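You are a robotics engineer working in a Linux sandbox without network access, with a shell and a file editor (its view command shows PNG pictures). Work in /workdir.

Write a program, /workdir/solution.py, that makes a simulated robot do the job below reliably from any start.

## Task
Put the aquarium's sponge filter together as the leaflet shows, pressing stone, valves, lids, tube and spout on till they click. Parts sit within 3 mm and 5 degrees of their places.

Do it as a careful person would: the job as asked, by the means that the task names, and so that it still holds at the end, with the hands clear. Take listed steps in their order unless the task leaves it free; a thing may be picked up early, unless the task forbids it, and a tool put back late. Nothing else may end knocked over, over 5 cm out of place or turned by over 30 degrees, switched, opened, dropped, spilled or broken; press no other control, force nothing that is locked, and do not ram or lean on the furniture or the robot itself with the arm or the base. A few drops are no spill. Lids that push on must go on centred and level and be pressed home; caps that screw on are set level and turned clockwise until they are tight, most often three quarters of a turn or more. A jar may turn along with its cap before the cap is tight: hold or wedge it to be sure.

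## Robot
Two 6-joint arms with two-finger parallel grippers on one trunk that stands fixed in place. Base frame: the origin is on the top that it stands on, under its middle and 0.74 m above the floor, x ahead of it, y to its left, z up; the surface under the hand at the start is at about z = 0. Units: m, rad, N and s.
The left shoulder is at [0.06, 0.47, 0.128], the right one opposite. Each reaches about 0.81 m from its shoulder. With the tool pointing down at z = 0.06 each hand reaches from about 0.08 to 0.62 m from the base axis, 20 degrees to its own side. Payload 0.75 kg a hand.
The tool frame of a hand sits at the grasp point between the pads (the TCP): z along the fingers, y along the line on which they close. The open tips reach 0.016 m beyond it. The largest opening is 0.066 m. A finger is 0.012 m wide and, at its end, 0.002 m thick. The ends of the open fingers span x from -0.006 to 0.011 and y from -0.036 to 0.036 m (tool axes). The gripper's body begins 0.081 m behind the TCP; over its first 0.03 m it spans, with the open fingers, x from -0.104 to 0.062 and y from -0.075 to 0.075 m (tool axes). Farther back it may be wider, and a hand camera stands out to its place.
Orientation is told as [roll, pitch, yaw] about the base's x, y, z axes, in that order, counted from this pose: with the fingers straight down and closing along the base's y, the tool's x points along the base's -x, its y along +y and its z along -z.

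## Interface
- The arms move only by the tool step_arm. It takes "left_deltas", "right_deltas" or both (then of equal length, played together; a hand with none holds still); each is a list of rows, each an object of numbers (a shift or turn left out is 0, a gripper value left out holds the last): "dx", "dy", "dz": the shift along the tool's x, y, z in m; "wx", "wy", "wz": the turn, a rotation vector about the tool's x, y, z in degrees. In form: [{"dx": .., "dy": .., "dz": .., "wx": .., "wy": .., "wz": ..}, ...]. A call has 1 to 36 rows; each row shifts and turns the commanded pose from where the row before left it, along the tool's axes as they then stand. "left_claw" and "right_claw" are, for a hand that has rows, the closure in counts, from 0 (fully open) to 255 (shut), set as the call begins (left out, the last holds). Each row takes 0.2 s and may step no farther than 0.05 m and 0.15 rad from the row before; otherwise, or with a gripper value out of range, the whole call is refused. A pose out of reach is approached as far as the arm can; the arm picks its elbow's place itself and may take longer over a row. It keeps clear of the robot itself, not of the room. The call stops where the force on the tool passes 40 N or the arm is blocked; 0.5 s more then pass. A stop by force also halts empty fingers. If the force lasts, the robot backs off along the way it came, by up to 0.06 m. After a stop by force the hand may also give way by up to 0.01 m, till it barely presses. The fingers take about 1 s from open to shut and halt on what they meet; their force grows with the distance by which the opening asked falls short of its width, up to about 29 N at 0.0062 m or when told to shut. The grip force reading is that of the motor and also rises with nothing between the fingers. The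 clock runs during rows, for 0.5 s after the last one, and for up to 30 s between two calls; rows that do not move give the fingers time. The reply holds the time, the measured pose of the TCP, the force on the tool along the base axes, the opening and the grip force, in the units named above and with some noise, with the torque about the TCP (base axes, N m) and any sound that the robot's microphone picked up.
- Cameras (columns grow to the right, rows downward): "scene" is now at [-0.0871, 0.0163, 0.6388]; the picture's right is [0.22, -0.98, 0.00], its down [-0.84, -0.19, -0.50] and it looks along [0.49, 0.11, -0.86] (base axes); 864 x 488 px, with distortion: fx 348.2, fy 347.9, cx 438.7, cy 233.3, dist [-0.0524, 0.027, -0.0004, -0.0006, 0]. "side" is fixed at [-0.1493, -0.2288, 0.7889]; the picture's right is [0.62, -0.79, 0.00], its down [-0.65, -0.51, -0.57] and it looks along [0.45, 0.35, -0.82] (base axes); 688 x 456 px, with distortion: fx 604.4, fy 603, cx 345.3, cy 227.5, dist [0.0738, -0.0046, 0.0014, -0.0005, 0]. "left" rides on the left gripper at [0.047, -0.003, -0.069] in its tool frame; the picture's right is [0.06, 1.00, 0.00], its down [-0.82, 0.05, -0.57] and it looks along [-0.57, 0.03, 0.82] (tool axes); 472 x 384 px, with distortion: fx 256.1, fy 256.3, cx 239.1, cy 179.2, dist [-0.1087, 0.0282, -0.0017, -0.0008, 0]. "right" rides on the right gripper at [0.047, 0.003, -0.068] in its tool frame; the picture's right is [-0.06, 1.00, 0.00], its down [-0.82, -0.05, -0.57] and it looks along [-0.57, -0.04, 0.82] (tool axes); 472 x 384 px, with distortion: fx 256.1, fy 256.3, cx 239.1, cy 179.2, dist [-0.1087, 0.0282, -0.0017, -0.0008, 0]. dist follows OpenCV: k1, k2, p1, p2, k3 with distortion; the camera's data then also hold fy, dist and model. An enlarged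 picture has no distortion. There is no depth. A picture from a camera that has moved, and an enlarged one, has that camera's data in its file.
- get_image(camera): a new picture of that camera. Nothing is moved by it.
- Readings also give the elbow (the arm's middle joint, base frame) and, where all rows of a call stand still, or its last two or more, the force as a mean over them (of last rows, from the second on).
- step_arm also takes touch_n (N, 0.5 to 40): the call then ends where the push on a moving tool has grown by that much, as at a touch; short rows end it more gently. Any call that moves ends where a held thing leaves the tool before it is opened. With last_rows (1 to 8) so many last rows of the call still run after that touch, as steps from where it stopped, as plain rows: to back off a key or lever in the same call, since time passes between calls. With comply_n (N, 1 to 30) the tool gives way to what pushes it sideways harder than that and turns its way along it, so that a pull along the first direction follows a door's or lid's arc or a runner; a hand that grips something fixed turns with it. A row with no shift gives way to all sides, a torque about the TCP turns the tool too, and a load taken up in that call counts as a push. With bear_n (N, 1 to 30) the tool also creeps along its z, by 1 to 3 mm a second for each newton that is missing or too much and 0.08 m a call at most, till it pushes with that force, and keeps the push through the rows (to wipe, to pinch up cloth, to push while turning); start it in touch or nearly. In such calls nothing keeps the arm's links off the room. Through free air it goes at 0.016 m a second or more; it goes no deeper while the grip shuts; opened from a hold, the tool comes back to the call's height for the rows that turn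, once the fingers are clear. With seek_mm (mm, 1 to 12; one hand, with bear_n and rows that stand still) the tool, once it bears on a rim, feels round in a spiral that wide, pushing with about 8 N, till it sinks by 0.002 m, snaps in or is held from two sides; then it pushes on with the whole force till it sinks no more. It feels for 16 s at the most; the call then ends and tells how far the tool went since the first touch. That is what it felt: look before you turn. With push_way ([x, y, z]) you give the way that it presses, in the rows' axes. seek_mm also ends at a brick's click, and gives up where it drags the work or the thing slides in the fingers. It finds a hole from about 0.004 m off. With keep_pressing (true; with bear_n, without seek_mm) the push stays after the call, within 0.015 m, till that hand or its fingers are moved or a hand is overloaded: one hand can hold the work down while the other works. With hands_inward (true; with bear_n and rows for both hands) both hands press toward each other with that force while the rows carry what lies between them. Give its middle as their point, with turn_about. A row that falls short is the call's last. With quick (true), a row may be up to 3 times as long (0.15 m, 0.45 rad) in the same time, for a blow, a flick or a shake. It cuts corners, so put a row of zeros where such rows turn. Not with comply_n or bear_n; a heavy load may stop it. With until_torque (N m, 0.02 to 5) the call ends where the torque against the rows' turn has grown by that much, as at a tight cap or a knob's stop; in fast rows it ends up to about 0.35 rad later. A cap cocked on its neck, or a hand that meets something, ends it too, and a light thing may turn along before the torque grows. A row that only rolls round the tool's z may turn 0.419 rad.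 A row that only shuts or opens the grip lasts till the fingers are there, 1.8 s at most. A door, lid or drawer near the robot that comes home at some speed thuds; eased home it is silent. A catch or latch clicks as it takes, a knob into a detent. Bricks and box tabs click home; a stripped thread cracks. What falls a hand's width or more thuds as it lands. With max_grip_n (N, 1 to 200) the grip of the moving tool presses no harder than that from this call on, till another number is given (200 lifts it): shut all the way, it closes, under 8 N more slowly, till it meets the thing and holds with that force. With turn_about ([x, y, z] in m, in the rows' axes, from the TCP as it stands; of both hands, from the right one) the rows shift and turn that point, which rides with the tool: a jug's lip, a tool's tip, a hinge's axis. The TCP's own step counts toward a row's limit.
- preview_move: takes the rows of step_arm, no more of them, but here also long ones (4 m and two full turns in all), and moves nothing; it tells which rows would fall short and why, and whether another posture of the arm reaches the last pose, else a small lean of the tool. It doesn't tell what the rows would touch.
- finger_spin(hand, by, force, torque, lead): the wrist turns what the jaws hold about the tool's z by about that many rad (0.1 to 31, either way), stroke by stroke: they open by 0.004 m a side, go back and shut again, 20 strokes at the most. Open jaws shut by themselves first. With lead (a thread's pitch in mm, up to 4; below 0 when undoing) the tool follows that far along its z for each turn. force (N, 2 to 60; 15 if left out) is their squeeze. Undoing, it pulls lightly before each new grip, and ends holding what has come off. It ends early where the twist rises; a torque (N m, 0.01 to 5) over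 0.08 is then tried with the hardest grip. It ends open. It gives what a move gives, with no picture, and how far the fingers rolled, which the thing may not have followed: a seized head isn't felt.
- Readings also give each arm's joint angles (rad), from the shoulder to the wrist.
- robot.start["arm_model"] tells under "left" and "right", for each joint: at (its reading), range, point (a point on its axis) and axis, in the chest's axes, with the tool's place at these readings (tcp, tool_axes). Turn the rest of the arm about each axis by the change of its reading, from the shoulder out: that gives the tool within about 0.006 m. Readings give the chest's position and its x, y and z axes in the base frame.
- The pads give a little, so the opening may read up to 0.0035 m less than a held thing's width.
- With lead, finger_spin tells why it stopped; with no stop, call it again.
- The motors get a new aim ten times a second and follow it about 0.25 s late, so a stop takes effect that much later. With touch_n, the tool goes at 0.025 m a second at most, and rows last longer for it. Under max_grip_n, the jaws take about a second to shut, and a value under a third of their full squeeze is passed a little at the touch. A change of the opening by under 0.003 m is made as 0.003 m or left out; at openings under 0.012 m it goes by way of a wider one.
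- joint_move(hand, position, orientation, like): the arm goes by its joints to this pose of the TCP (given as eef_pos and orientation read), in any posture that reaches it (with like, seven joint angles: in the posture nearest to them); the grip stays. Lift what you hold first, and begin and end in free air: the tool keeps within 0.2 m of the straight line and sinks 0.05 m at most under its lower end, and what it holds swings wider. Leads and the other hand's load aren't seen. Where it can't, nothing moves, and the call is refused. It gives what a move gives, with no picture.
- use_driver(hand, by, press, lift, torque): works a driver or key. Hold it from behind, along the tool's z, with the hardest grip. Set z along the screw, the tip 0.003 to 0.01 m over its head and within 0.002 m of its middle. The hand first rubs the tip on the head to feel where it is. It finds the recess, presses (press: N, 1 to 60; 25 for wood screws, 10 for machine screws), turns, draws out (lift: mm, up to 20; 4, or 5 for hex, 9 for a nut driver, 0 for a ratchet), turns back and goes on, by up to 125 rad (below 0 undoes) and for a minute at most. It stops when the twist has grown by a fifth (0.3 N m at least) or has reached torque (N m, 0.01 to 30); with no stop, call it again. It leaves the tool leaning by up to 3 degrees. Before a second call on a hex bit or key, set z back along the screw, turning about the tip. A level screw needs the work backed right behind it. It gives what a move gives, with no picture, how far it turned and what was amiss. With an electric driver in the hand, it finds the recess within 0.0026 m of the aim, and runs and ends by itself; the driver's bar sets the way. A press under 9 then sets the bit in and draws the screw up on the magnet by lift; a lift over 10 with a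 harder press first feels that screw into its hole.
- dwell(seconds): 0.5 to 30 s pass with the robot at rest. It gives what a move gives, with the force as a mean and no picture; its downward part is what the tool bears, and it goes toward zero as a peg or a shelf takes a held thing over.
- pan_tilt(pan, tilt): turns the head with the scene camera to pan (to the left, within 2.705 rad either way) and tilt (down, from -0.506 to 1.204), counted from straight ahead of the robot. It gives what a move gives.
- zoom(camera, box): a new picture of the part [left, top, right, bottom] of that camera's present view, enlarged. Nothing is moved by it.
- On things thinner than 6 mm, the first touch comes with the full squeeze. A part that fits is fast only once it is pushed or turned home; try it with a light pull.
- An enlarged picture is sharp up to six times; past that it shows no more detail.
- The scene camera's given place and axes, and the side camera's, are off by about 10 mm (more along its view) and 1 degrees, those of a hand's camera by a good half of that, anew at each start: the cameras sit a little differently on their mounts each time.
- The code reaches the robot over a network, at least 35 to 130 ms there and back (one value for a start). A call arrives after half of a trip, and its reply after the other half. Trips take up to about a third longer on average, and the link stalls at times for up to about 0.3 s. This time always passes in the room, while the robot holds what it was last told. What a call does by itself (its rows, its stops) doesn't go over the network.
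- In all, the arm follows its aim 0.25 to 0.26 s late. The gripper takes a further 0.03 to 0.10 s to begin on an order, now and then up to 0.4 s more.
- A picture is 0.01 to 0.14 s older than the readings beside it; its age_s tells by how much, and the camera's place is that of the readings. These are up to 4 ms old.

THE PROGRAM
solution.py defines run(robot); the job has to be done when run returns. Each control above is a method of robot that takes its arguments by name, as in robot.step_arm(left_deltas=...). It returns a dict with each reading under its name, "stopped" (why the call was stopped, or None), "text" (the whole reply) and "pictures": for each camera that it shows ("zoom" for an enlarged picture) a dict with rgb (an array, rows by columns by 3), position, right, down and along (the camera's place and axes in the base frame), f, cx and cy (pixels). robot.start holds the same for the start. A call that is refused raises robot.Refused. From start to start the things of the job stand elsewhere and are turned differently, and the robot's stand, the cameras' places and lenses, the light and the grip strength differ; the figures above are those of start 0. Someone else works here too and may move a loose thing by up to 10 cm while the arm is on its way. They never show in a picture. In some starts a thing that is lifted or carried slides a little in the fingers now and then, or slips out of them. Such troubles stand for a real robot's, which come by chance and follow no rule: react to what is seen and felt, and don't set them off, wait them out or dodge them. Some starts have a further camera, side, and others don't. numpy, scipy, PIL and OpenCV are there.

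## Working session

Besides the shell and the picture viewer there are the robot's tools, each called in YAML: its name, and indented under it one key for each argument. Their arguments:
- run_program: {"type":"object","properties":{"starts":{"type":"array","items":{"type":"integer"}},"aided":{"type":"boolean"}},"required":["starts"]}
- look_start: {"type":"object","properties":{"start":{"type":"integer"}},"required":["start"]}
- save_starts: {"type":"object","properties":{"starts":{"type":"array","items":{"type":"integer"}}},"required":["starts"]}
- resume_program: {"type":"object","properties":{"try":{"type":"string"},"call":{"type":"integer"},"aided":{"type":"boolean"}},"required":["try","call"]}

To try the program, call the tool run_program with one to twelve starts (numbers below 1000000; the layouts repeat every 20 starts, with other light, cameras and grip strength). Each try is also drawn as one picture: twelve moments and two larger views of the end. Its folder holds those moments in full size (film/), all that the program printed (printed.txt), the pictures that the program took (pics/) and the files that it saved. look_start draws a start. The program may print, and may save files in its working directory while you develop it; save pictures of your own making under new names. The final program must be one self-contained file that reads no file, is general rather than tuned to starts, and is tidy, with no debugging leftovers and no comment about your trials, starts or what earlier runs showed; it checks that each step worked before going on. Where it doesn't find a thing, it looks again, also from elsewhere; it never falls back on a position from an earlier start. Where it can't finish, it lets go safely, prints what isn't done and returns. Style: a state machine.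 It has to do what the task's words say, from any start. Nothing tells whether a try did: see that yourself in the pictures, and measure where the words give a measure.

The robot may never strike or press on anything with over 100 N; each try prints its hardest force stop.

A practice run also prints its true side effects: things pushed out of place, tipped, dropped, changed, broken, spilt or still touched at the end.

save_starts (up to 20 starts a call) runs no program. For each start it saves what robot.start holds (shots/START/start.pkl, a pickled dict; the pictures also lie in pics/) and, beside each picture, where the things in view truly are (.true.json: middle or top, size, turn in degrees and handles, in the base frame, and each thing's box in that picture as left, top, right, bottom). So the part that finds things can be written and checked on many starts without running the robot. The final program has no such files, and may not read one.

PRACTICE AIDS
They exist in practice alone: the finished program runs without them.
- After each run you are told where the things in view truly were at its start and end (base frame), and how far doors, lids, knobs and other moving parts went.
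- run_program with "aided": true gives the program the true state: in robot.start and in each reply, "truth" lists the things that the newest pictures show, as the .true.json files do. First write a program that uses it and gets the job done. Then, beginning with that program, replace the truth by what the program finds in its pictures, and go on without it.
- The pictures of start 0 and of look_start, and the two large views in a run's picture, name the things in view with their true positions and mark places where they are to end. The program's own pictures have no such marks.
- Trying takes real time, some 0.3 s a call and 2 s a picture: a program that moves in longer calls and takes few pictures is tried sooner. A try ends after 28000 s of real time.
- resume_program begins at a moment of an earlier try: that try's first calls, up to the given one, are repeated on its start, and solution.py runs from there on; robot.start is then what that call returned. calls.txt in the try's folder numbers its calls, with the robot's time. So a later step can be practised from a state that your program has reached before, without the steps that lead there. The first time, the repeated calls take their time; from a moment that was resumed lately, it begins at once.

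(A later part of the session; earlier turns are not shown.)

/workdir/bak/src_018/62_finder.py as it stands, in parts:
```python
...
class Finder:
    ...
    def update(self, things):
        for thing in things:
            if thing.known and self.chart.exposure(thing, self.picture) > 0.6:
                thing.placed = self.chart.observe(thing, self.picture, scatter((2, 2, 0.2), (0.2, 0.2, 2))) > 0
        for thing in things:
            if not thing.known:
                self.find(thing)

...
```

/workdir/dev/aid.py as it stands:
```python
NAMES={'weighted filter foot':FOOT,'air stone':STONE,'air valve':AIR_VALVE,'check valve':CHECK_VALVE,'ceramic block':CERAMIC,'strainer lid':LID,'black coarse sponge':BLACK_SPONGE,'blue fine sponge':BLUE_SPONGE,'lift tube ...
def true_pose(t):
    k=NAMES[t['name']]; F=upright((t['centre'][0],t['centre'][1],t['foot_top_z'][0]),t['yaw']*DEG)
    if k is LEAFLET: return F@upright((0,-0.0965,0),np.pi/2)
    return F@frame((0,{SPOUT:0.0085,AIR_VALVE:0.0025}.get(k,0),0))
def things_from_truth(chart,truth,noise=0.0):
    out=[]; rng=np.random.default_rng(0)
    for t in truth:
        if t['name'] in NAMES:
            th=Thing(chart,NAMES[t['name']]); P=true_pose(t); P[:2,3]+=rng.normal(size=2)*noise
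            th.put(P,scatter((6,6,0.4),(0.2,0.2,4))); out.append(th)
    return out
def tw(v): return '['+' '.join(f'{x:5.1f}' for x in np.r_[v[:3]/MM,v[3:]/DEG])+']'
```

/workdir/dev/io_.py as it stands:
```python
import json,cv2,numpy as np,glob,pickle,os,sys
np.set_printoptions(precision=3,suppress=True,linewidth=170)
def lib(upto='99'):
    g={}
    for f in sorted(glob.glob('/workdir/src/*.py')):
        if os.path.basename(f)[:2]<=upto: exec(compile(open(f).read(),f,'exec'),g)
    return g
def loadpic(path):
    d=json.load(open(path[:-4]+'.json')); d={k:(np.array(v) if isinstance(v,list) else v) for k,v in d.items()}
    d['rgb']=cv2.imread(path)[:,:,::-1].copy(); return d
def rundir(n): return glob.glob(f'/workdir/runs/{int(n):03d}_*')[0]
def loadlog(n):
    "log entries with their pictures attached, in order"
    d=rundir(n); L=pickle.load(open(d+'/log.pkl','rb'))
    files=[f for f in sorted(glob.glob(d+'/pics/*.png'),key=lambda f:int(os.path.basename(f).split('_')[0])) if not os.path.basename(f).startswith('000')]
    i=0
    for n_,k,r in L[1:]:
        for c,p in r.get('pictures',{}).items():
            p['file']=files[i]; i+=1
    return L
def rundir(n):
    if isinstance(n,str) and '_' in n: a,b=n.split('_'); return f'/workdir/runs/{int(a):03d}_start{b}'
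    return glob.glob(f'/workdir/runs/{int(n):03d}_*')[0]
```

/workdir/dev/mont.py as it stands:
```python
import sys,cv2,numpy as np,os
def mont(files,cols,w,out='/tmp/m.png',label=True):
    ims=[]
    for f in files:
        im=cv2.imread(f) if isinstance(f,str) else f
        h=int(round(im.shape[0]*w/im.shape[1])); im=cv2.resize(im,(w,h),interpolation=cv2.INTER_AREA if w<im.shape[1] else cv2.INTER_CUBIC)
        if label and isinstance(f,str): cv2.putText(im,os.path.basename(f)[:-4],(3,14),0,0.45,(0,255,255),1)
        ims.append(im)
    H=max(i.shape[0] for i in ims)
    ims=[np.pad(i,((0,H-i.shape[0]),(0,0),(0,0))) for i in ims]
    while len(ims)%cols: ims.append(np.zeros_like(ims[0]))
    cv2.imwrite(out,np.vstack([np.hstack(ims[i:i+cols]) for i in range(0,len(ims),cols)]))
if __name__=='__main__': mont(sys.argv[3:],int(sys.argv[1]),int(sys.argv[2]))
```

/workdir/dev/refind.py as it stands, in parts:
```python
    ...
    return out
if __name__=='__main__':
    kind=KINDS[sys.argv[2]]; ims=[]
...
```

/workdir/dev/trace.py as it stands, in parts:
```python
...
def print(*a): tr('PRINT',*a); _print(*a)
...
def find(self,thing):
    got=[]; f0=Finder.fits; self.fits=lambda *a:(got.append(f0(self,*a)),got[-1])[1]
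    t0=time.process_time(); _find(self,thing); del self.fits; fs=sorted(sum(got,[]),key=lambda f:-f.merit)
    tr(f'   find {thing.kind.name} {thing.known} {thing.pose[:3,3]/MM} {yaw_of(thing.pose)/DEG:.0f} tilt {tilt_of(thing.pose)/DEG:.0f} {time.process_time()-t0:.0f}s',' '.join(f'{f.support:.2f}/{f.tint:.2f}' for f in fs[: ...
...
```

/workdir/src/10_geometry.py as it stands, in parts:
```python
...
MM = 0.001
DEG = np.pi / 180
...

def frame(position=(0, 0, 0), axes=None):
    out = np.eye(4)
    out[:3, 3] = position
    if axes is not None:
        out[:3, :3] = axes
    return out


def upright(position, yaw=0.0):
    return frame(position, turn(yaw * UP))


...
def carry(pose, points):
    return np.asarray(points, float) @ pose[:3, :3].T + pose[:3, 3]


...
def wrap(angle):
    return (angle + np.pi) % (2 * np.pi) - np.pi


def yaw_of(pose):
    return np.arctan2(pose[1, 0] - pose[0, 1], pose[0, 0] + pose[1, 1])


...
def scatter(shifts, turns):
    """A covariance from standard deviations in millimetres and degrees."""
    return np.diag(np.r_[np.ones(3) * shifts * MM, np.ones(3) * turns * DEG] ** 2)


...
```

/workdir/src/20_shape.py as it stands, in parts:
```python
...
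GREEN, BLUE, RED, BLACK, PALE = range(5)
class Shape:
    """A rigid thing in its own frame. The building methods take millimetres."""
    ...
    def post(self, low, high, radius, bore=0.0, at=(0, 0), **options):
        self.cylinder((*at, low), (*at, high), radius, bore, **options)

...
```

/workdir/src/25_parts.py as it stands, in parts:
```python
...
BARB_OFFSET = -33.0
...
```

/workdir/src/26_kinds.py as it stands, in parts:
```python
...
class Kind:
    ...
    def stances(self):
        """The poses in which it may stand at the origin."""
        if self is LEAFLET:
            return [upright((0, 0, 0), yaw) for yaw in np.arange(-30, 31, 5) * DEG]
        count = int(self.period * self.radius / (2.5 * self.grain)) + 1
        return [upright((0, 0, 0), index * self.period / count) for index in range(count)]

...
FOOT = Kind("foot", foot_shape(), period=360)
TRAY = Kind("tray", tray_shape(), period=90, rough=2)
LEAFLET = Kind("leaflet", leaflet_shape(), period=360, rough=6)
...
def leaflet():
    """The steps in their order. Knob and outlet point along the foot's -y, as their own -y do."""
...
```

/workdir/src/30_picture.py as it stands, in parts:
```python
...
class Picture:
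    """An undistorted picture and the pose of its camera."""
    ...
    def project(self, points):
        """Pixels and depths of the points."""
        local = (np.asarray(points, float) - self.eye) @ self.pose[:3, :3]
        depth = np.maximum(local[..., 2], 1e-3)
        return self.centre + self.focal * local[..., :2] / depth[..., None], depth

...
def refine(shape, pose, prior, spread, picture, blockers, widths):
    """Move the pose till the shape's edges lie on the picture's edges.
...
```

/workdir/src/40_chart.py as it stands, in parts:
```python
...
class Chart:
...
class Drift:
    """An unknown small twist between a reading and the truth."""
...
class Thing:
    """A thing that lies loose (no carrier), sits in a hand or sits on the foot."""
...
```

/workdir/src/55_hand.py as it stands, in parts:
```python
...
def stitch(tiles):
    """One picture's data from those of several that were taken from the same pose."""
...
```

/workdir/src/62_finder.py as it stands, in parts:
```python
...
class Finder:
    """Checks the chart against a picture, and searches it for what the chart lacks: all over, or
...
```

```bash
cd /workdir; cat > dev/first.py <<'EOF'
"first.py RUNDIR...: replay the first survey from a run's pictures"
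from io_ import *
import time, resource
globals().update(lib())
class FakeHead(Head):
    def __init__(s,chart,given): s.chart=chart; s.drift=Drift(chart,scatter((9,9,14),1.0)); s.given=given
def tiles_of(d):
    fs=[f for f in sorted(glob.glob(d+'/pics/*_zoom.png'),key=lambda f:int(os.path.basename(f).split('_')[0]))][:30]
    out=[]
    for f in fs:
        j=json.load(open(f[:-4]+'.json'))
        if j['position'][2]>0.55: out.append(f)
        if len(out)==9: break
    return [loadpic(f) for f in out]
def survey(d,verbose=False):
    chart=Chart(); p=Picture(stitch(tiles_of(d))); p.source=FakeHead(chart,p.pose)
    foot=Thing(chart,FOOT)
    for kind in [LEAFLET,TRAY,TRAY]+sorted((s.kind for s in leaflet()),key=lambda k:-k.radius): Thing(chart,kind)
    F=Finder(chart,p)
    for th in chart.things:
        t0=time.time(); F.find(th)
        if verbose: print(th.kind.name,th.known,th.middle,round(yaw_of(th.pose)/DEG),f'{time.time()-t0:.1f}s',resource.getrusage(0).ru_maxrss//1024,'MB',flush=True)
    return chart,p
if __name__=='__main__':
    resource.setrlimit(resource.RLIMIT_AS,(3<<30,3<<30))
    for a in sys.argv[1:]: print(a); survey(rundir(a),True)
EOF
cd dev; timeout 300 python3 first.py 26_116 26_112
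```

```text
26_116
foot True [0.203 0.166 0.02 ] -178 18.2s 494 MB
leaflet True [0.635 0.042 0.131] -2 7.1s 494 MB
tray True [ 0.313 -0.107  0.006] -1 5.3s 494 MB
tray True [0.294 0.343 0.006] 88 3.5s 494 MB
spout True [ 0.244 -0.146  0.028] -91 7.8s 494 MB
strainer lid True [ 0.324 -0.165  0.051] 0 2.3s 494 MB
strainer lid True [0.31  0.402 0.051] 0 0.3s 494 MB
black sponge True [0.359 0.334 0.036] -2 1.5s 494 MB
blue sponge True [ 0.375 -0.1    0.036] 29 0.7s 494 MB
ceramic block True [0.3   0.286 0.023] 0 1.3s 494 MB
ceramic block True [ 0.319 -0.049  0.023] 0 1.3s 494 MB
air valve True [0.234 0.346 0.021] -90 8.1s 494 MB
lift tube True [ 0.254 -0.066  0.074] 0 3.2s 494 MB
air stone True [0.238 0.408 0.019] 0 0.2s 494 MB
check valve True [0.235 0.284 0.023] 0 0.2s 494 MB
26_112
foot True [0.175 0.055 0.02 ] 176 18.5s 494 MB
leaflet True [0.55  0.116 0.131] -6 5.9s 494 MB
tray True [0.256 0.299 0.006] -1 5.8s 494 MB
tray True [ 0.252 -0.149  0.006] 0 4.7s 494 MB
spout True [ 0.185 -0.189  0.028] -90 9.8s 494 MB
strainer lid True [ 0.266 -0.208  0.051] 0 3.0s 494 MB
strainer lid True [0.271 0.359 0.051] 0 0.3s 494 MB
black sponge True [0.321 0.292 0.036] 44 1.5s 494 MB
blue sponge True [ 0.317 -0.143  0.036] -1 0.7s 494 MB
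ceramic block True [ 0.26  -0.092  0.023] 0 1.5s 494 MB
ceramic block True [0.357 0.072 0.019] 0 1.1s 494 MB
air valve True [0.196 0.301 0.021] -89 6.9s 494 MB
lift tube True [ 0.195 -0.11   0.074] 0 3.0s 494 MB
air stone True [0.199 0.363 0.019] 0 0.1s 494 MB
check valve True [0.198 0.239 0.023] 0 0.2s 494 MB
```

```bash
cd /workdir/dev; cat > /tmp/st.py <<'EOF'
from first import *
p=Picture(stitch(tiles_of(rundir('26_112'))))
print(p.rgb.shape,p.focal)
a,_=p.project(np.array([[0.05,0.45,0],[0.45,-0.3,0],[0.45,0.45,0],[0.05,-0.3,0]]))
lo=np.maximum(a.min(0),0).astype(int); hi=a.max(0).astype(int)
im=p.rgb[lo[1]:hi[1],lo[0]:hi[0],::-1]
cv2.imwrite('/tmp/m.png',im); print(im.shape)
EOF
python3 - < /tmp/st.py; cat obsview.py | head -40; uptime; ps aux --sort=-%cpu | head -5
```

```text
(1299, 2280, 3) 851.0
(666, 992, 3)
from shapefit import *
globals().update(lib('69')); exec(open('/workdir/dev/aid.py').read())
from mont import mont
KINDS={k.name:k for k in NAMES.values()}; KINDS.update({'rinsing tray':TRAY,'small parts tray':TRAY})
def observations(run):
    L=loadlog(run); out=[]
    for n,k,r in L:
        if n=='zoom': z=r['pictures']['zoom']; truth=r.get('truth')
        if n=='obs': out.append(dict(k,file=z['file'],truth=truth))
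    return out
def pic_of(o):
    p=Picture(loadpic(o['file'])); p.pose=o['camera']; return p
def fingers_of(o): return [(finger_shape(o['gap']),o['camera']@inverse(o['mount']),0.8*MM)] if o.get('mount') is not None else []
if __name__=='__main__':
    O=observations(sys.argv[1])
    if len(sys.argv)==2: print(' '.join(f"{i}:{o['kind'][:3]}{o['kind'].split()[-1][:1]}" for i,o in enumerate(O)))
    else:
        ims=[]
        for i in map(int,sys.argv[4:]):
            o=O[i]; p=pic_of(o); im=draw(p,[(KINDS[o['kind']].shape,o['pose'])],fingers_of(o)); cv2.putText(im,str(i),(5,25),0,0.8,(0,255,255),2); ims.append(im)
        mont(ims,int(sys.argv[2]),int(sys.argv[3]))
 14:24:59 up 18:36,  0 users,  load average: 0.64, 0.35, 0.45
USER       PID %CPU %MEM    VSZ   RSS TTY      STAT START   TIME COMMAND
root         1  0.4  0.3  67432 14636 ?        S<Ll  2026   4:54 /process_api --firecracker-init --addr 0.0.0.0:2024 --max-ws-buffer-size 32768 --block-local-connections --log-vsock-port 5002 --control-vsock-port 5001 --listen-vsock-port 2024 --tcp-readiness-only --auth-required
root     10229  0.4  0.0      0     0 ?        I    13:10   0:18 [kdamond.0]
root        51  0.0  0.0      0     0 ?        S     2026   1:03 [kswapd0]
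```

View /tmp/m.png

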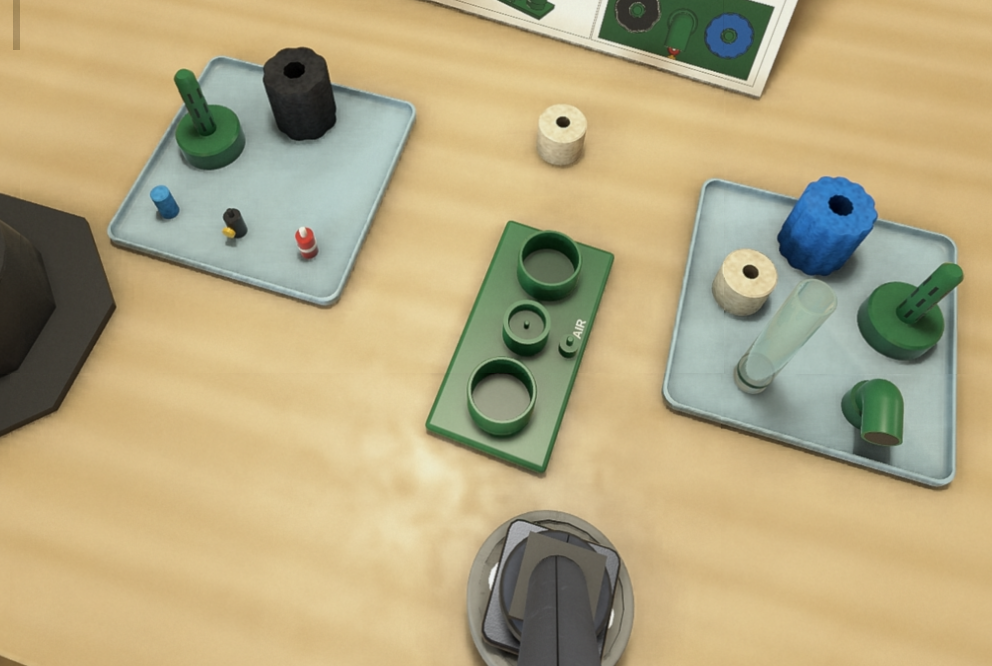

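```bash
cd /workdir; cmp solution.py bak/final_026.py && echo same; cat > solution.py <<'EOF'
import time, resource
import numpy as np
def run(robot):
    print('limits', resource.getrlimit(resource.RLIMIT_CPU), resource.getrlimit(resource.RLIMIT_AS), flush=True)
    for span in (50, 70, 100, 140, 200, 320):
        t0 = time.time()
        while time.time() - t0 < span:
            np.sin(np.arange(100000)).sum()
        robot.dwell(seconds=0.5)
        print('survived', span, flush=True)
EOF
```

```text
same
```

run_program:
  starts: [0]
  aided: true

```text
start 0: the program ran to its end; ended at 186 s after 6 calls; force stops 0; side effects: none; picture: runs/027_start0/film.png
truly, at the start (base frame, m): weighted filter foot middle [0.22, 0.1, 0.019], turned -10.0 degrees; ceramic block middle [0.374, 0.174, 0.018], turned 22.0 degrees; black coarse sponge middle [0.362, 0.347, 0.037], turned -90.0 degrees; ceramic block middle [0.306, -0.028, 0.022], turned -86.0 degrees; blue fine sponge middle [0.366, -0.075, 0.037], turned -86.0 degrees; strainer lid middle [0.312, 0.413, 0.052], turned -90.0 degrees; strainer lid middle [0.32, -0.144, 0.052], turned -86.0 degrees; air stone middle [0.24, 0.417, 0.019], turned -90.0 degrees; lift tube middle [0.242, -0.05, 0.074], turned -86.0 degrees; outlet spout middle [0.239, -0.131, 0.028], turned -86.0 degrees; air valve middle [0.237, 0.355, 0.021], turned -90.0 degrees; check valve middle [0.24, 0.293, 0.023], turned -90.0 degrees; rinsing tray middle [0.305, -0.086, 0.011], turned -86.0 degrees; filter leaflet middle [0.635, 0.16, 0.133], turned -93.0 degrees; small parts tray middle [0.3, 0.355, 0.006], turned -90.0 degrees
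truly, at the end (base frame, m): weighted filter foot middle [0.22, 0.1, 0.019], turned -10.0 degrees; ceramic block middle [0.374, 0.174, 0.018], turned 22.0 degrees; black coarse sponge middle [0.362, 0.347, 0.037], turned -90.0 degrees; ceramic block middle [0.306, -0.028, 0.022], turned -86.0 degrees; blue fine sponge middle [0.366, -0.075, 0.037], turned -86.0 degrees; strainer lid middle [0.312, 0.413, 0.052], turned -90.0 degrees; strainer lid middle [0.32, -0.144, 0.052], turned -86.0 degrees; air stone middle [0.24, 0.417, 0.019], turned -90.0 degrees; lift tube middle [0.242, -0.05, 0.074], turned -86.0 degrees; outlet spout middle [0.239, -0.131, 0.028], turned -86.0 degrees; air valve middle [0.237, 0.355, 0.021], turned -90.0 degrees; check valve middle [0.24, 0.293, 0.023], turned -90.0 degrees; rinsing tray middle [0.305, -0.086, 0.011], turned -86.0 degrees; filter leaflet middle [0.635, 0.16, 0.133], turned -93.0 degrees; small parts tray middle [0.3, 0.355, 0.006], turned -90.0 degrees
limits (-1, -1) (-1, -1)
survived 50
survived 70
survived 100
survived 140
survived 200
survived 320
```

```bash
cd /workdir; cp bak/final_026.py solution.py; for d in runs/026_*; do echo $d first $(stat -c %y $d/pics/001_zoom.png | cut -c12-19) sol $(stat -c %y $d/solution.py | cut -c12-19) lastpic $(ls -t $d/pics/*.png | head -1 | xargs stat -c %y | cut -c12-19) calls $(stat -c %y $d/calls.txt | cut -c12-19) film $(stat -c %y $d/film.png | cut -c12-19) n=$(wc -l < $d/calls.txt); done; free -m
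```

```text
runs/026_start109 first 00:00:00 sol 13:07:43 lastpic 00:00:00 calls 00:00:00 film 00:00:00 n=851
runs/026_start111 first 00:00:00 sol 13:07:23 lastpic 00:00:00 calls 00:00:00 film 00:00:00 n=753
runs/026_start112 first 00:00:00 sol 13:07:46 lastpic 00:00:00 calls 00:00:00 film 00:00:00 n=1074
runs/026_start113 first 00:00:00 sol 13:07:48 lastpic 00:00:00 calls 00:00:00 film 00:00:00 n=787
runs/026_start114 first 00:00:00 sol 13:07:22 lastpic 00:00:00 calls 00:00:00 film 00:00:00 n=896
runs/026_start115 first 00:00:00 sol 13:07:48 lastpic 00:00:00 calls 00:00:00 film 00:00:00 n=1113
runs/026_start116 first 00:00:00 sol 13:08:07 lastpic 00:00:00 calls 00:00:00 film 00:00:00 n=15
runs/026_start117 first 00:00:00 sol 13:08:10 lastpic 00:00:00 calls 00:00:00 film 00:00:00 n=949
runs/026_start118 first 00:00:00 sol 13:07:19 lastpic 00:00:00 calls 00:00:00 film 00:00:00 n=894
runs/026_start119 first 00:00:00 sol 13:07:22 lastpic 00:00:00 calls 00:00:00 film 00:00:00 n=1171
               total        used        free      shared  buff/cache   available
Mem:            3984         265        3790          13         105        3719
Swap:              0           0           0
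```

run_program:
  starts: [116]
  aided: true

```text
start 116: the program ran to its end; ended at 14 s after 15 calls; force stops 0; side effects: none; picture: runs/028_start116/film.png
truly, at the start (base frame, m): weighted filter foot middle [0.191, 0.172, 0.019], turned -178.0 degrees; ceramic block middle [0.289, 0.292, 0.022], turned -92.0 degrees; black coarse sponge middle [0.347, 0.34, 0.037], turned -92.0 degrees; ceramic block middle [0.307, -0.043, 0.022], turned -91.0 degrees; blue fine sponge middle [0.363, -0.094, 0.037], turned -91.0 degrees; strainer lid middle [0.299, 0.407, 0.052], turned -92.0 degrees; strainer lid middle [0.312, -0.159, 0.052], turned -91.0 degrees; air stone middle [0.227, 0.413, 0.019], turned -92.0 degrees; lift tube middle [0.242, -0.06, 0.074], turned -91.0 degrees; outlet spout middle [0.232, -0.14, 0.028], turned -91.0 degrees; air valve middle [0.222, 0.352, 0.021], turned -92.0 degrees; check valve middle [0.223, 0.289, 0.023], turned -92.0 degrees; rinsing tray middle [0.301, -0.101, 0.011], turned -91.0 degrees; small parts tray middle [0.285, 0.35, 0.006], turned -92.0 degrees; filter leaflet middle [0.641, 0.048, 0.133], turned -91.0 degrees
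truly, at the end (base frame, m): weighted filter foot middle [0.191, 0.172, 0.019], turned -178.0 degrees; ceramic block middle [0.289, 0.292, 0.022], turned -92.0 degrees; black coarse sponge middle [0.347, 0.34, 0.037], turned -92.0 degrees; ceramic block middle [0.307, -0.043, 0.022], turned -91.0 degrees; blue fine sponge middle [0.363, -0.094, 0.037], turned -91.0 degrees; strainer lid middle [0.299, 0.407, 0.052], turned -92.0 degrees; strainer lid middle [0.312, -0.159, 0.052], turned -91.0 degrees; air stone middle [0.227, 0.413, 0.019], turned -92.0 degrees; lift tube middle [0.242, -0.06, 0.074], turned -91.0 degrees; outlet spout middle [0.232, -0.14, 0.028], turned -91.0 degrees; air valve middle [0.222, 0.352, 0.021], turned -92.0 degrees; check valve middle [0.223, 0.289, 0.023], turned -92.0 degrees; green soccer jersey middle [0.153, 0.826, 0.032], its own corners (two of the hem, then the upper outer ends) [[0.161, 0.808, 0.021], [0.167, 0.829, 0.001], [0.093, 0.845, 0.001], [0.257, 0.85, 0.007]], the middle of its top edge [0.156, 0.888, 0.001], 19% lying open; small parts tray middle [0.285, 0.35, 0.006], turned -92.0 degrees
2 ['MemTotal:        4080368 kB', 'MemFree:         3612512 kB', 'MemAvailable:    3693028 kB']
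foot True 18.6 499 MB; leaflet True 6.2 499 MB; tray True 5.0 499 MB; tray True 2.8 499 MB; spout True 6.3 499 MB; strainer lid True 2.2 499 MB; strainer lid True 0.3 499 MB; black sponge True 1.5 499 MB; blue sponge True 0.7 499 MB; ceramic block True 1.3 499 MB; ceramic block True 1.5 499 MB; air valve True 9.5 499 MB; lift tube True 3.0 499 MB; air stone True 0.2 499 MB; check valve True 0.2 499 MB; plan 0.4717408249999977 499
```

```bash
cd /workdir; cp bak/final_026.py solution.py; ls shots | tr '\n' ' '; ls shots/0/pics; cd dev; cat > /tmp/st.py <<'EOF'
from first import *
import multiprocessing as mp
def trueyaw(n):
    t=json.load(open(f'/workdir/shots/{n%20}/pics/000_scene.true.json'))
    t=t if isinstance(t,list) else t.get('things',t)
    return [x for x in t if 'foot' in x['name']][0]
print(trueyaw(12))
def one(d):
    try: tiles=tiles_of(d)
    except Exception as e: return None
    if len(tiles)<9: return None
    chart=Chart(); p=Picture(stitch(tiles)); p.source=FakeHead(chart,p.pose); foot=Thing(chart,FOOT)
    F=Finder(chart,p); got=[]; f0=F.fits
    F.fits=lambda *a:(got.append(f0(*a)),got[-1])[1]
    F.find(foot)
    p.pose=p.source.camera
    u=p.project(foot.middle)[0].astype(int); lo=np.maximum(u-200,0)
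    crop=dict(rgb=p.rgb[lo[1]:lo[1]+400,lo[0]:lo[0]+400].copy(),f=p.focal,cx=p.centre[0]-lo[0],cy=p.centre[1]-lo[1],right=p.pose[:3,0],down=p.pose[:3,1],along=p.pose[:3,2],position=p.eye)
    return d,foot.known,foot.pose,crop,[(round(yaw_of(f.pose)/DEG),round(f.support,3),round(f.merit,3)) for f in sorted(got[0],key=lambda f:-f.merit)]
ds=[d for d in sorted(glob.glob('/workdir/runs/0*')) if 18<=int(os.path.basename(d)[:3])<=26]
with mp.Pool(2) as P: R=[r for r in P.map(one,ds) if r]
pickle.dump(R,open('/tmp/feet.pkl','wb'))
for d,k,pose,crop,f in R: print(os.path.basename(d),k,f)
EOF
OMP_NUM_THREADS=1 timeout 570 python3 - < /tmp/st.py
```

```text
0 1 10 11 12 13 14 15 16 17 18 19 2 3 4 5 6 7 8 9 000_left.json
000_left.png
000_left.true.json
000_right.json
000_right.png
000_right.true.json
000_scene.json
000_scene.png
000_scene.true.json
000_side.json
000_side.png
000_side.true.json
{'name': 'weighted filter foot', 'centre': [0.17, 0.06, 0.019], 'size': [0.18, 0.09, 0.038], 'yaw': -4.0, 'tilt': 0, 'foot_top_z': [0.0, 0.038], 'box': [434, 278, 519, 387]}
```

```bash
cd /workdir/dev; pkill -f "python3 -$" ; cp /tmp/st.py /tmp/feet.py; sed -i 's/^from first/import sys; sys.path.insert(0,"\/workdir\/dev")\nimport cv2; cv2.setNumThreads(1)\nfrom first/' /tmp/feet.py; cat > /tmp/st.py <<'EOF'
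from first import *
import cProfile,pstats
chart=Chart(); p=Picture(stitch(tiles_of(rundir('26_112')))); p.source=FakeHead(chart,p.pose); foot=Thing(chart,FOOT)
F=Finder(chart,p); got=[]; f0=F.fits
F.fits=lambda *a:(got.append(f0(*a)),got[-1])[1]
cProfile.run('F.find(foot)','/tmp/prof')
pstats.Stats('/tmp/prof').sort_stats('cumtime').print_stats(14)
print([(round(yaw_of(f.pose)/DEG),round(f.support,3),round(f.merit,3)) for f in sorted(got[0],key=lambda f:-f.merit)], len(FOOT.stances()))
EOF
timeout 200 python3 - < /tmp/st.py | cut -c1-160 | tail -24
```

```text
         6204948 function calls (6083125 primitive calls) in 19.312 seconds

   Ordered by: cumulative time
   List reduced from 334 to 14 due to restriction <14>

   ncalls  tottime  percall  cumtime  percall filename:lineno(function)
        1    0.000    0.000   19.312   19.312 {built-in method builtins.exec}
        1    0.000    0.000   19.312   19.312 <string>:1(<module>)
        1    0.000    0.000   19.312   19.312 /workdir/src/62_finder.py:115(find)
        1    0.000    0.000   13.891   13.891 <stdin>:5(<lambda>)
        1    0.002    0.002   13.891   13.891 /workdir/src/62_finder.py:93(fits)
132391/12765    0.050    0.000   13.267    0.001 {built-in method builtins.sorted}
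     2750    0.029    0.000   13.259    0.005 /workdir/src/62_finder.py:61(matches)
     1416    0.037    0.000   13.258    0.009 /workdir/src/30_picture.py:242(best_shifts)
     1511    0.269    0.000    7.600    0.005 /workdir/src/30_picture.py:110(__init__)
     2945    2.235    0.001    5.513    0.002 /workdir/src/20_shape.py:128(hides)
        1    0.000    0.000    5.419    5.419 /workdir/src/40_chart.py:91(observe)
        1    0.000    0.000    5.419    5.419 /workdir/src/40_chart.py:75(match)
        1    0.000    0.000    5.418    5.418 /workdir/src/30_picture.py:297(locate)
        1    0.000    0.000    5.093    5.093 /workdir/src/30_picture.py:288(candidates)


[(176, np.float64(0.649), np.float64(0.894))] 55
```

```bash
cd /workdir/dev; OMP_NUM_THREADS=1 OPENBLAS_NUM_THREADS=1 nohup python3 /tmp/feet.py > /tmp/feet.out 2>&1 &
sleep 560; cat /tmp/feet.out | cut -c1-200
```

```text
{'name': 'weighted filter foot', 'centre': [0.17, 0.06, 0.019], 'size': [0.18, 0.09, 0.038], 'yaw': -4.0, 'tilt': 0, 'foot_top_z': [0.0, 0.038], 'box': [434, 278, 519, 387]}
```

```bash
cat /tmp/feet.out | sed 's/np.float64//g' | cut -c1-200; ps aux --sort=-%cpu | head -5 | cut -c1-150; ls -la /tmp/feet.pkl; cd /workdir; cmp solution.py bak/final_026.py && echo solution-is-final
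```

```text
{'name': 'weighted filter foot', 'centre': [0.17, 0.06, 0.019], 'size': [0.18, 0.09, 0.038], 'yaw': -4.0, 'tilt': 0, 'foot_top_z': [0.0, 0.038], 'box': [434, 278, 519, 387]}
USER       PID %CPU %MEM    VSZ   RSS TTY      STAT START   TIME COMMAND
root         1  0.4  0.3  67480 14648 ?        S<Ll  2026   5:06 /process_api --firecracker-init --addr 0.0.0.0:2024 --max-ws-buffer-size 32768 --bloc
solution-is-finalls: cannot access '/tmp/feet.pkl': No such file or directory
```

```bash
cd /workdir/dev; pkill -f /tmp/feet.py; sleep 1; python3 - <<'EOF'
s=open('/tmp/feet.py').read()
s=s[:s.index("with mp.Pool")]+'''
os.makedirs('/tmp/feet',exist_ok=True)
for d in ds[int(sys.argv[1])::2]:
    out='/tmp/feet/'+os.path.basename(d)+'.pkl'
    if os.path.exists(out): continue
    r=one(d); import gc; gc.collect()
    if r: pickle.dump(r,open(out,'wb')); print(os.path.basename(d),r[1],trueyaw(int(d.split('start')[1]))['yaw'],[tuple(map(float,x)) for x in r[4]],flush=True)
'''
open('/tmp/feet.py','w').write(s.replace("print(trueyaw(12))",""))
EOF
for i in 0 1; do OMP_NUM_THREADS=1 OPENBLAS_NUM_THREADS=1 nohup python3 /tmp/feet.py $i > /tmp/feet$i.out 2>&1 & done; sleep 470; cat /tmp/feet0.out /tmp/feet1.out | sort | cut -c1-170
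```

```text
018_start47 True -162.0 [(-163.0, 0.783, 1.061), (17.0, 0.74, 1.022)]
018_start48 True -1.0 [(-2.0, 0.782, 1.047), (-2.0, 0.781, 1.046), (178.0, 0.746, 1.013), (178.0, 0.743, 1.011)]
018_start49 True 41.0 [(41.0, 0.735, 0.991), (-139.0, 0.695, 0.951)]
018_start50 True 88.0 [(88.0, 0.791, 1.085), (88.0, 0.791, 1.084), (88.0, 0.791, 1.084), (-92.0, 0.741, 1.031), (-92.0, 0.74, 1.029)]
019_start51 True -158.0 [(-158.0, 0.79, 1.05), (22.0, 0.757, 1.015), (22.0, 0.755, 1.013)]
019_start52 True -4.0 [(-4.0, 0.807, 1.1), (-4.0, 0.807, 1.099), (176.0, 0.77, 1.062)]
020_start49 True 41.0 [(41.0, 0.74, 0.992), (-139.0, 0.7, 0.954)]
020_start53 True -152.0 [(28.0, 0.787, 1.055), (-152.0, 0.66, 0.908)]
021_start49 True 41.0 [(41.0, 0.742, 0.998), (-139.0, 0.7, 0.956)]
021_start53 True -152.0 [(-152.0, 0.821, 1.09), (28.0, 0.642, 0.892)]
021_start54 True 174.0 [(175.0, 0.801, 1.078), (175.0, 0.801, 1.078), (-5.0, 0.769, 1.046), (-5.0, 0.766, 1.043)]
021_start55 True 13.0 [(13.0, 0.766, 1.026), (-167.0, 0.727, 0.99), (-167.0, 0.726, 0.989)]
022_start47 True -162.0 [(-163.0, 0.785, 1.062), (17.0, 0.741, 1.018)]
022_start49 True 41.0 [(41.0, 0.738, 0.992), (-139.0, 0.694, 0.95)]
022_start56 True -178.0 [(-179.0, 0.76, 1.039), (-179.0, 0.761, 1.037), (1.0, 0.724, 1.003)]
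022_start57 True -19.0 [(-18.0, 0.615, 0.843), (-18.0, 0.613, 0.842), (162.0, 0.599, 0.829), (162.0, 0.599, 0.828)]
023_start53 True -152.0 [(-152.0, 0.82, 1.088), (28.0, 0.791, 1.058)]
023_start55 True 13.0 [(13.0, 0.762, 1.028), (-167.0, 0.724, 0.986), (-167.0, 0.723, 0.985)]
023_start58 True 6.0 [(6.0, 0.796, 1.068), (-174.0, 0.761, 1.033), (-174.0, 0.761, 1.033)]
023_start59 True -91.0 [(-91.0, 0.848, 1.127), (89.0, 0.819, 1.095), (89.0, 0.818, 1.093)]
024_start60 True -10.0 [(-10.0, 0.641, 0.876), (-10.0, 0.638, 0.873), (170.0, 0.624, 0.861)]
024_start61 True -133.0 [(-133.0, 0.782, 1.04), (-133.0, 0.781, 1.039), (47.0, 0.745, 1.001)]
024_start62 True -78.0 [(-77.0, 0.806, 1.084), (-77.0, 0.805, 1.084), (103.0, 0.762, 1.042), (103.0, 0.762, 1.041)]
024_start63 True -41.0 [(-41.0, 0.71, 0.999), (139.0, 0.668, 0.956), (-42.0, 0.625, 0.919), (138.0, 0.601, 0.894), (-41.0, 0.585, 0.826), (139.0, 0.579, 0.817)]
024_start64 True 100.0 [(100.0, 0.628, 0.861), (100.0, 0.626, 0.859), (-80.0, 0.585, 0.818), (-80.0, 0.584, 0.817)]
024_start65 True 52.0 [(52.0, 0.681, 0.919), (52.0, 0.679, 0.917), (-128.0, 0.651, 0.885), (-128.0, 0.651, 0.884)]
024_start66 True 16.0 [(16.0, 0.802, 1.032), (-164.0, 0.758, 0.981)]
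024_start70 True 88.0 [(87.0, 0.854, 1.126), (87.0, 0.853, 1.125), (-93.0, 0.805, 1.08), (-93.0, 0.805, 1.079), (-93.0, 0.804, 1.078)]
025_start67 True -162.0 [(-162.0, 0.789, 1.061), (18.0, 0.744, 1.018)]
025_start68 True -1.0 [(-1.0, 0.76, 1.024), (-1.0, 0.76, 1.024), (179.0, 0.723, 0.99)]
026_start109 True 41.0 [(40.0, 0.822, 1.116), (40.0, 0.82, 1.114), (-140.0, 0.778, 1.072), (-140.0, 0.777, 1.071)]
026_start111 True -158.0 [(-157.0, 0.818, 1.103), (-157.0, 0.817, 1.102), (23.0, 0.794, 1.081)]
026_start112 True -4.0 [(176.0, 0.649, 0.894)]
026_start113 True -152.0 [(-152.0, 0.813, 1.073), (28.0, 0.782, 1.043)]
026_start114 True 174.0 [(174.0, 0.74, 1.011), (174.0, 0.738, 1.008), (-6.0, 0.704, 0.976)]
026_start115 True 13.0 [(13.0, 0.795, 1.05), (13.0, 0.791, 1.047), (-167.0, 0.752, 1.008), (-167.0, 0.752, 1.008)]
026_start116 True -178.0 [(-178.0, 0.767, 1.026), (2.0, 0.726, 0.986)]
026_start117 True -19.0 [(-19.0, 0.614, 0.847), (-19.0, 0.614, 0.846), (161.0, 0.599, 0.833), (161.0, 0.598, 0.831)]
026_start118 True 6.0 [(6.0, 0.753, 1.012), (-174.0, 0.722, 0.983), (-174.0, 0.721, 0.981)]
026_start119 True -91.0 [(-91.0, 0.82, 1.094), (-91.0, 0.817, 1.091), (89.0, 0.788, 1.06)]
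```

```bash
cd /workdir/dev; cat > /tmp/st.py <<'EOF'
from first import *
def trueyaw(n):
    t=json.load(open(f'/workdir/shots/{n%20}/pics/000_scene.true.json'))
    t=t if isinstance(t,list) else t.get('things',t)
    return [x for x in t if 'foot' in x['name']][0]['yaw']
HALF=upright((0,0,0),np.pi)
barb=Shape(1.0,GREEN); barb.post(12,24,6.95,at=(0,BARB_OFFSET)); barb.post(24,32,2.5,at=(0,BARB_OFFSET),ends=(1,0))
ims=[]
for f in sorted(glob.glob('/tmp/feet/*.pkl')):
    d,k,pose,crop,_=pickle.load(open(f,'rb')); p=Picture(crop)
    if abs(wrap(yaw_of(pose)-trueyaw(int(d.split('start')[1]))*DEG))>1: pose=pose@HALF
    xs,ys=np.meshgrid(np.arange(-95,95,0.5),np.arange(50,-50,-0.5))
    px=p.project(carry(pose,np.stack([xs,ys,12+0*xs],-1).reshape(-1,3)*MM))[0].reshape(*xs.shape,2).astype(np.float32)
    ims.append(cv2.remap(p.rgb,px,None,cv2.INTER_LINEAR)[:,:,::-1])
    out=[]
    for P in (pose,pose@HALF):
        fit=refine(barb,P,P,scatter(0.3,0.3),p,[(FOOT.shape,P,-0.3*MM)],(0.4,0.3))
        out.append((round(float(fit.support),2),fit.count))
    print(os.path.basename(d),out,round(out[0][0]-out[1][0],2))
m=np.mean(ims,0).astype(np.uint8)
cv2.imwrite('/tmp/m.png',np.vstack([cv2.resize(m,None,fx=3,fy=3)]+[np.hstack(ims[i:i+3]) for i in (14,20,31,36)]))
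EOF
python3 - < /tmp/st.py
```

```text
018_start47 [(0.71, 116), (0.06, 116)] 0.65
018_start48 [(0.77, 111), (0.04, 113)] 0.73
018_start49 [(0.76, 116), (0.04, 116)] 0.72
018_start50 [(0.8, 99), (0.09, 116)] 0.71
019_start51 [(0.74, 116), (0.13, 114)] 0.61
019_start52 [(0.76, 116), (0.11, 116)] 0.65
020_start49 [(0.76, 116), (0.03, 116)] 0.73
020_start53 [(0.65, 115), (0.09, 114)] 0.56
021_start49 [(0.75, 116), (0.03, 116)] 0.72
021_start53 [(0.65, 115), (0.1, 114)] 0.55
021_start54 [(0.69, 112), (0.05, 112)] 0.64
021_start55 [(0.69, 112), (0.03, 111)] 0.66
022_start47 [(0.74, 116), (0.05, 116)] 0.69
022_start49 [(0.76, 116), (0.04, 116)] 0.72
022_start56 [(0.79, 116), (0.05, 116)] 0.74
022_start57 [(0.76, 116), (0.1, 115)] 0.66
023_start53 [(0.67, 115), (0.09, 114)] 0.58
023_start55 [(0.68, 112), (0.03, 112)] 0.65
023_start58 [(0.7, 113), (0.05, 112)] 0.65
023_start59 [(0.78, 114), (0.17, 91)] 0.61
024_start60 [(0.73, 116), (0.11, 115)] 0.62
024_start61 [(0.74, 115), (0.08, 113)] 0.66
024_start62 [(0.82, 116), (0.08, 106)] 0.74
024_start63 [(0.83, 116), (0.08, 109)] 0.75
024_start64 [(0.81, 94), (0.16, 116)] 0.65
024_start65 [(0.8, 113), (0.03, 116)] 0.77
024_start66 [(0.79, 116), (0.03, 116)] 0.76
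024_start70 [(0.78, 99), (0.12, 115)] 0.66
025_start67 [(0.75, 116), (0.03, 116)] 0.72
025_start68 [(0.69, 111), (0.03, 112)] 0.66
026_start109 [(0.82, 116), (0.05, 116)] 0.77
026_start111 [(0.6, 116), (0.15, 115)] 0.45
026_start112 [(0.72, 116), (0.11, 116)] 0.61
026_start113 [(0.65, 116), (0.07, 113)] 0.58
026_start114 [(0.63, 112), (0.03, 112)] 0.6
026_start115 [(0.71, 111), (0.02, 111)] 0.69
026_start116 [(0.73, 115), (0.04, 116)] 0.69
026_start117 [(0.71, 116), (0.1, 115)] 0.61
026_start118 [(0.71, 113), (0.11, 112)] 0.6
026_start119 [(0.76, 111), (0.15, 89)] 0.61
```

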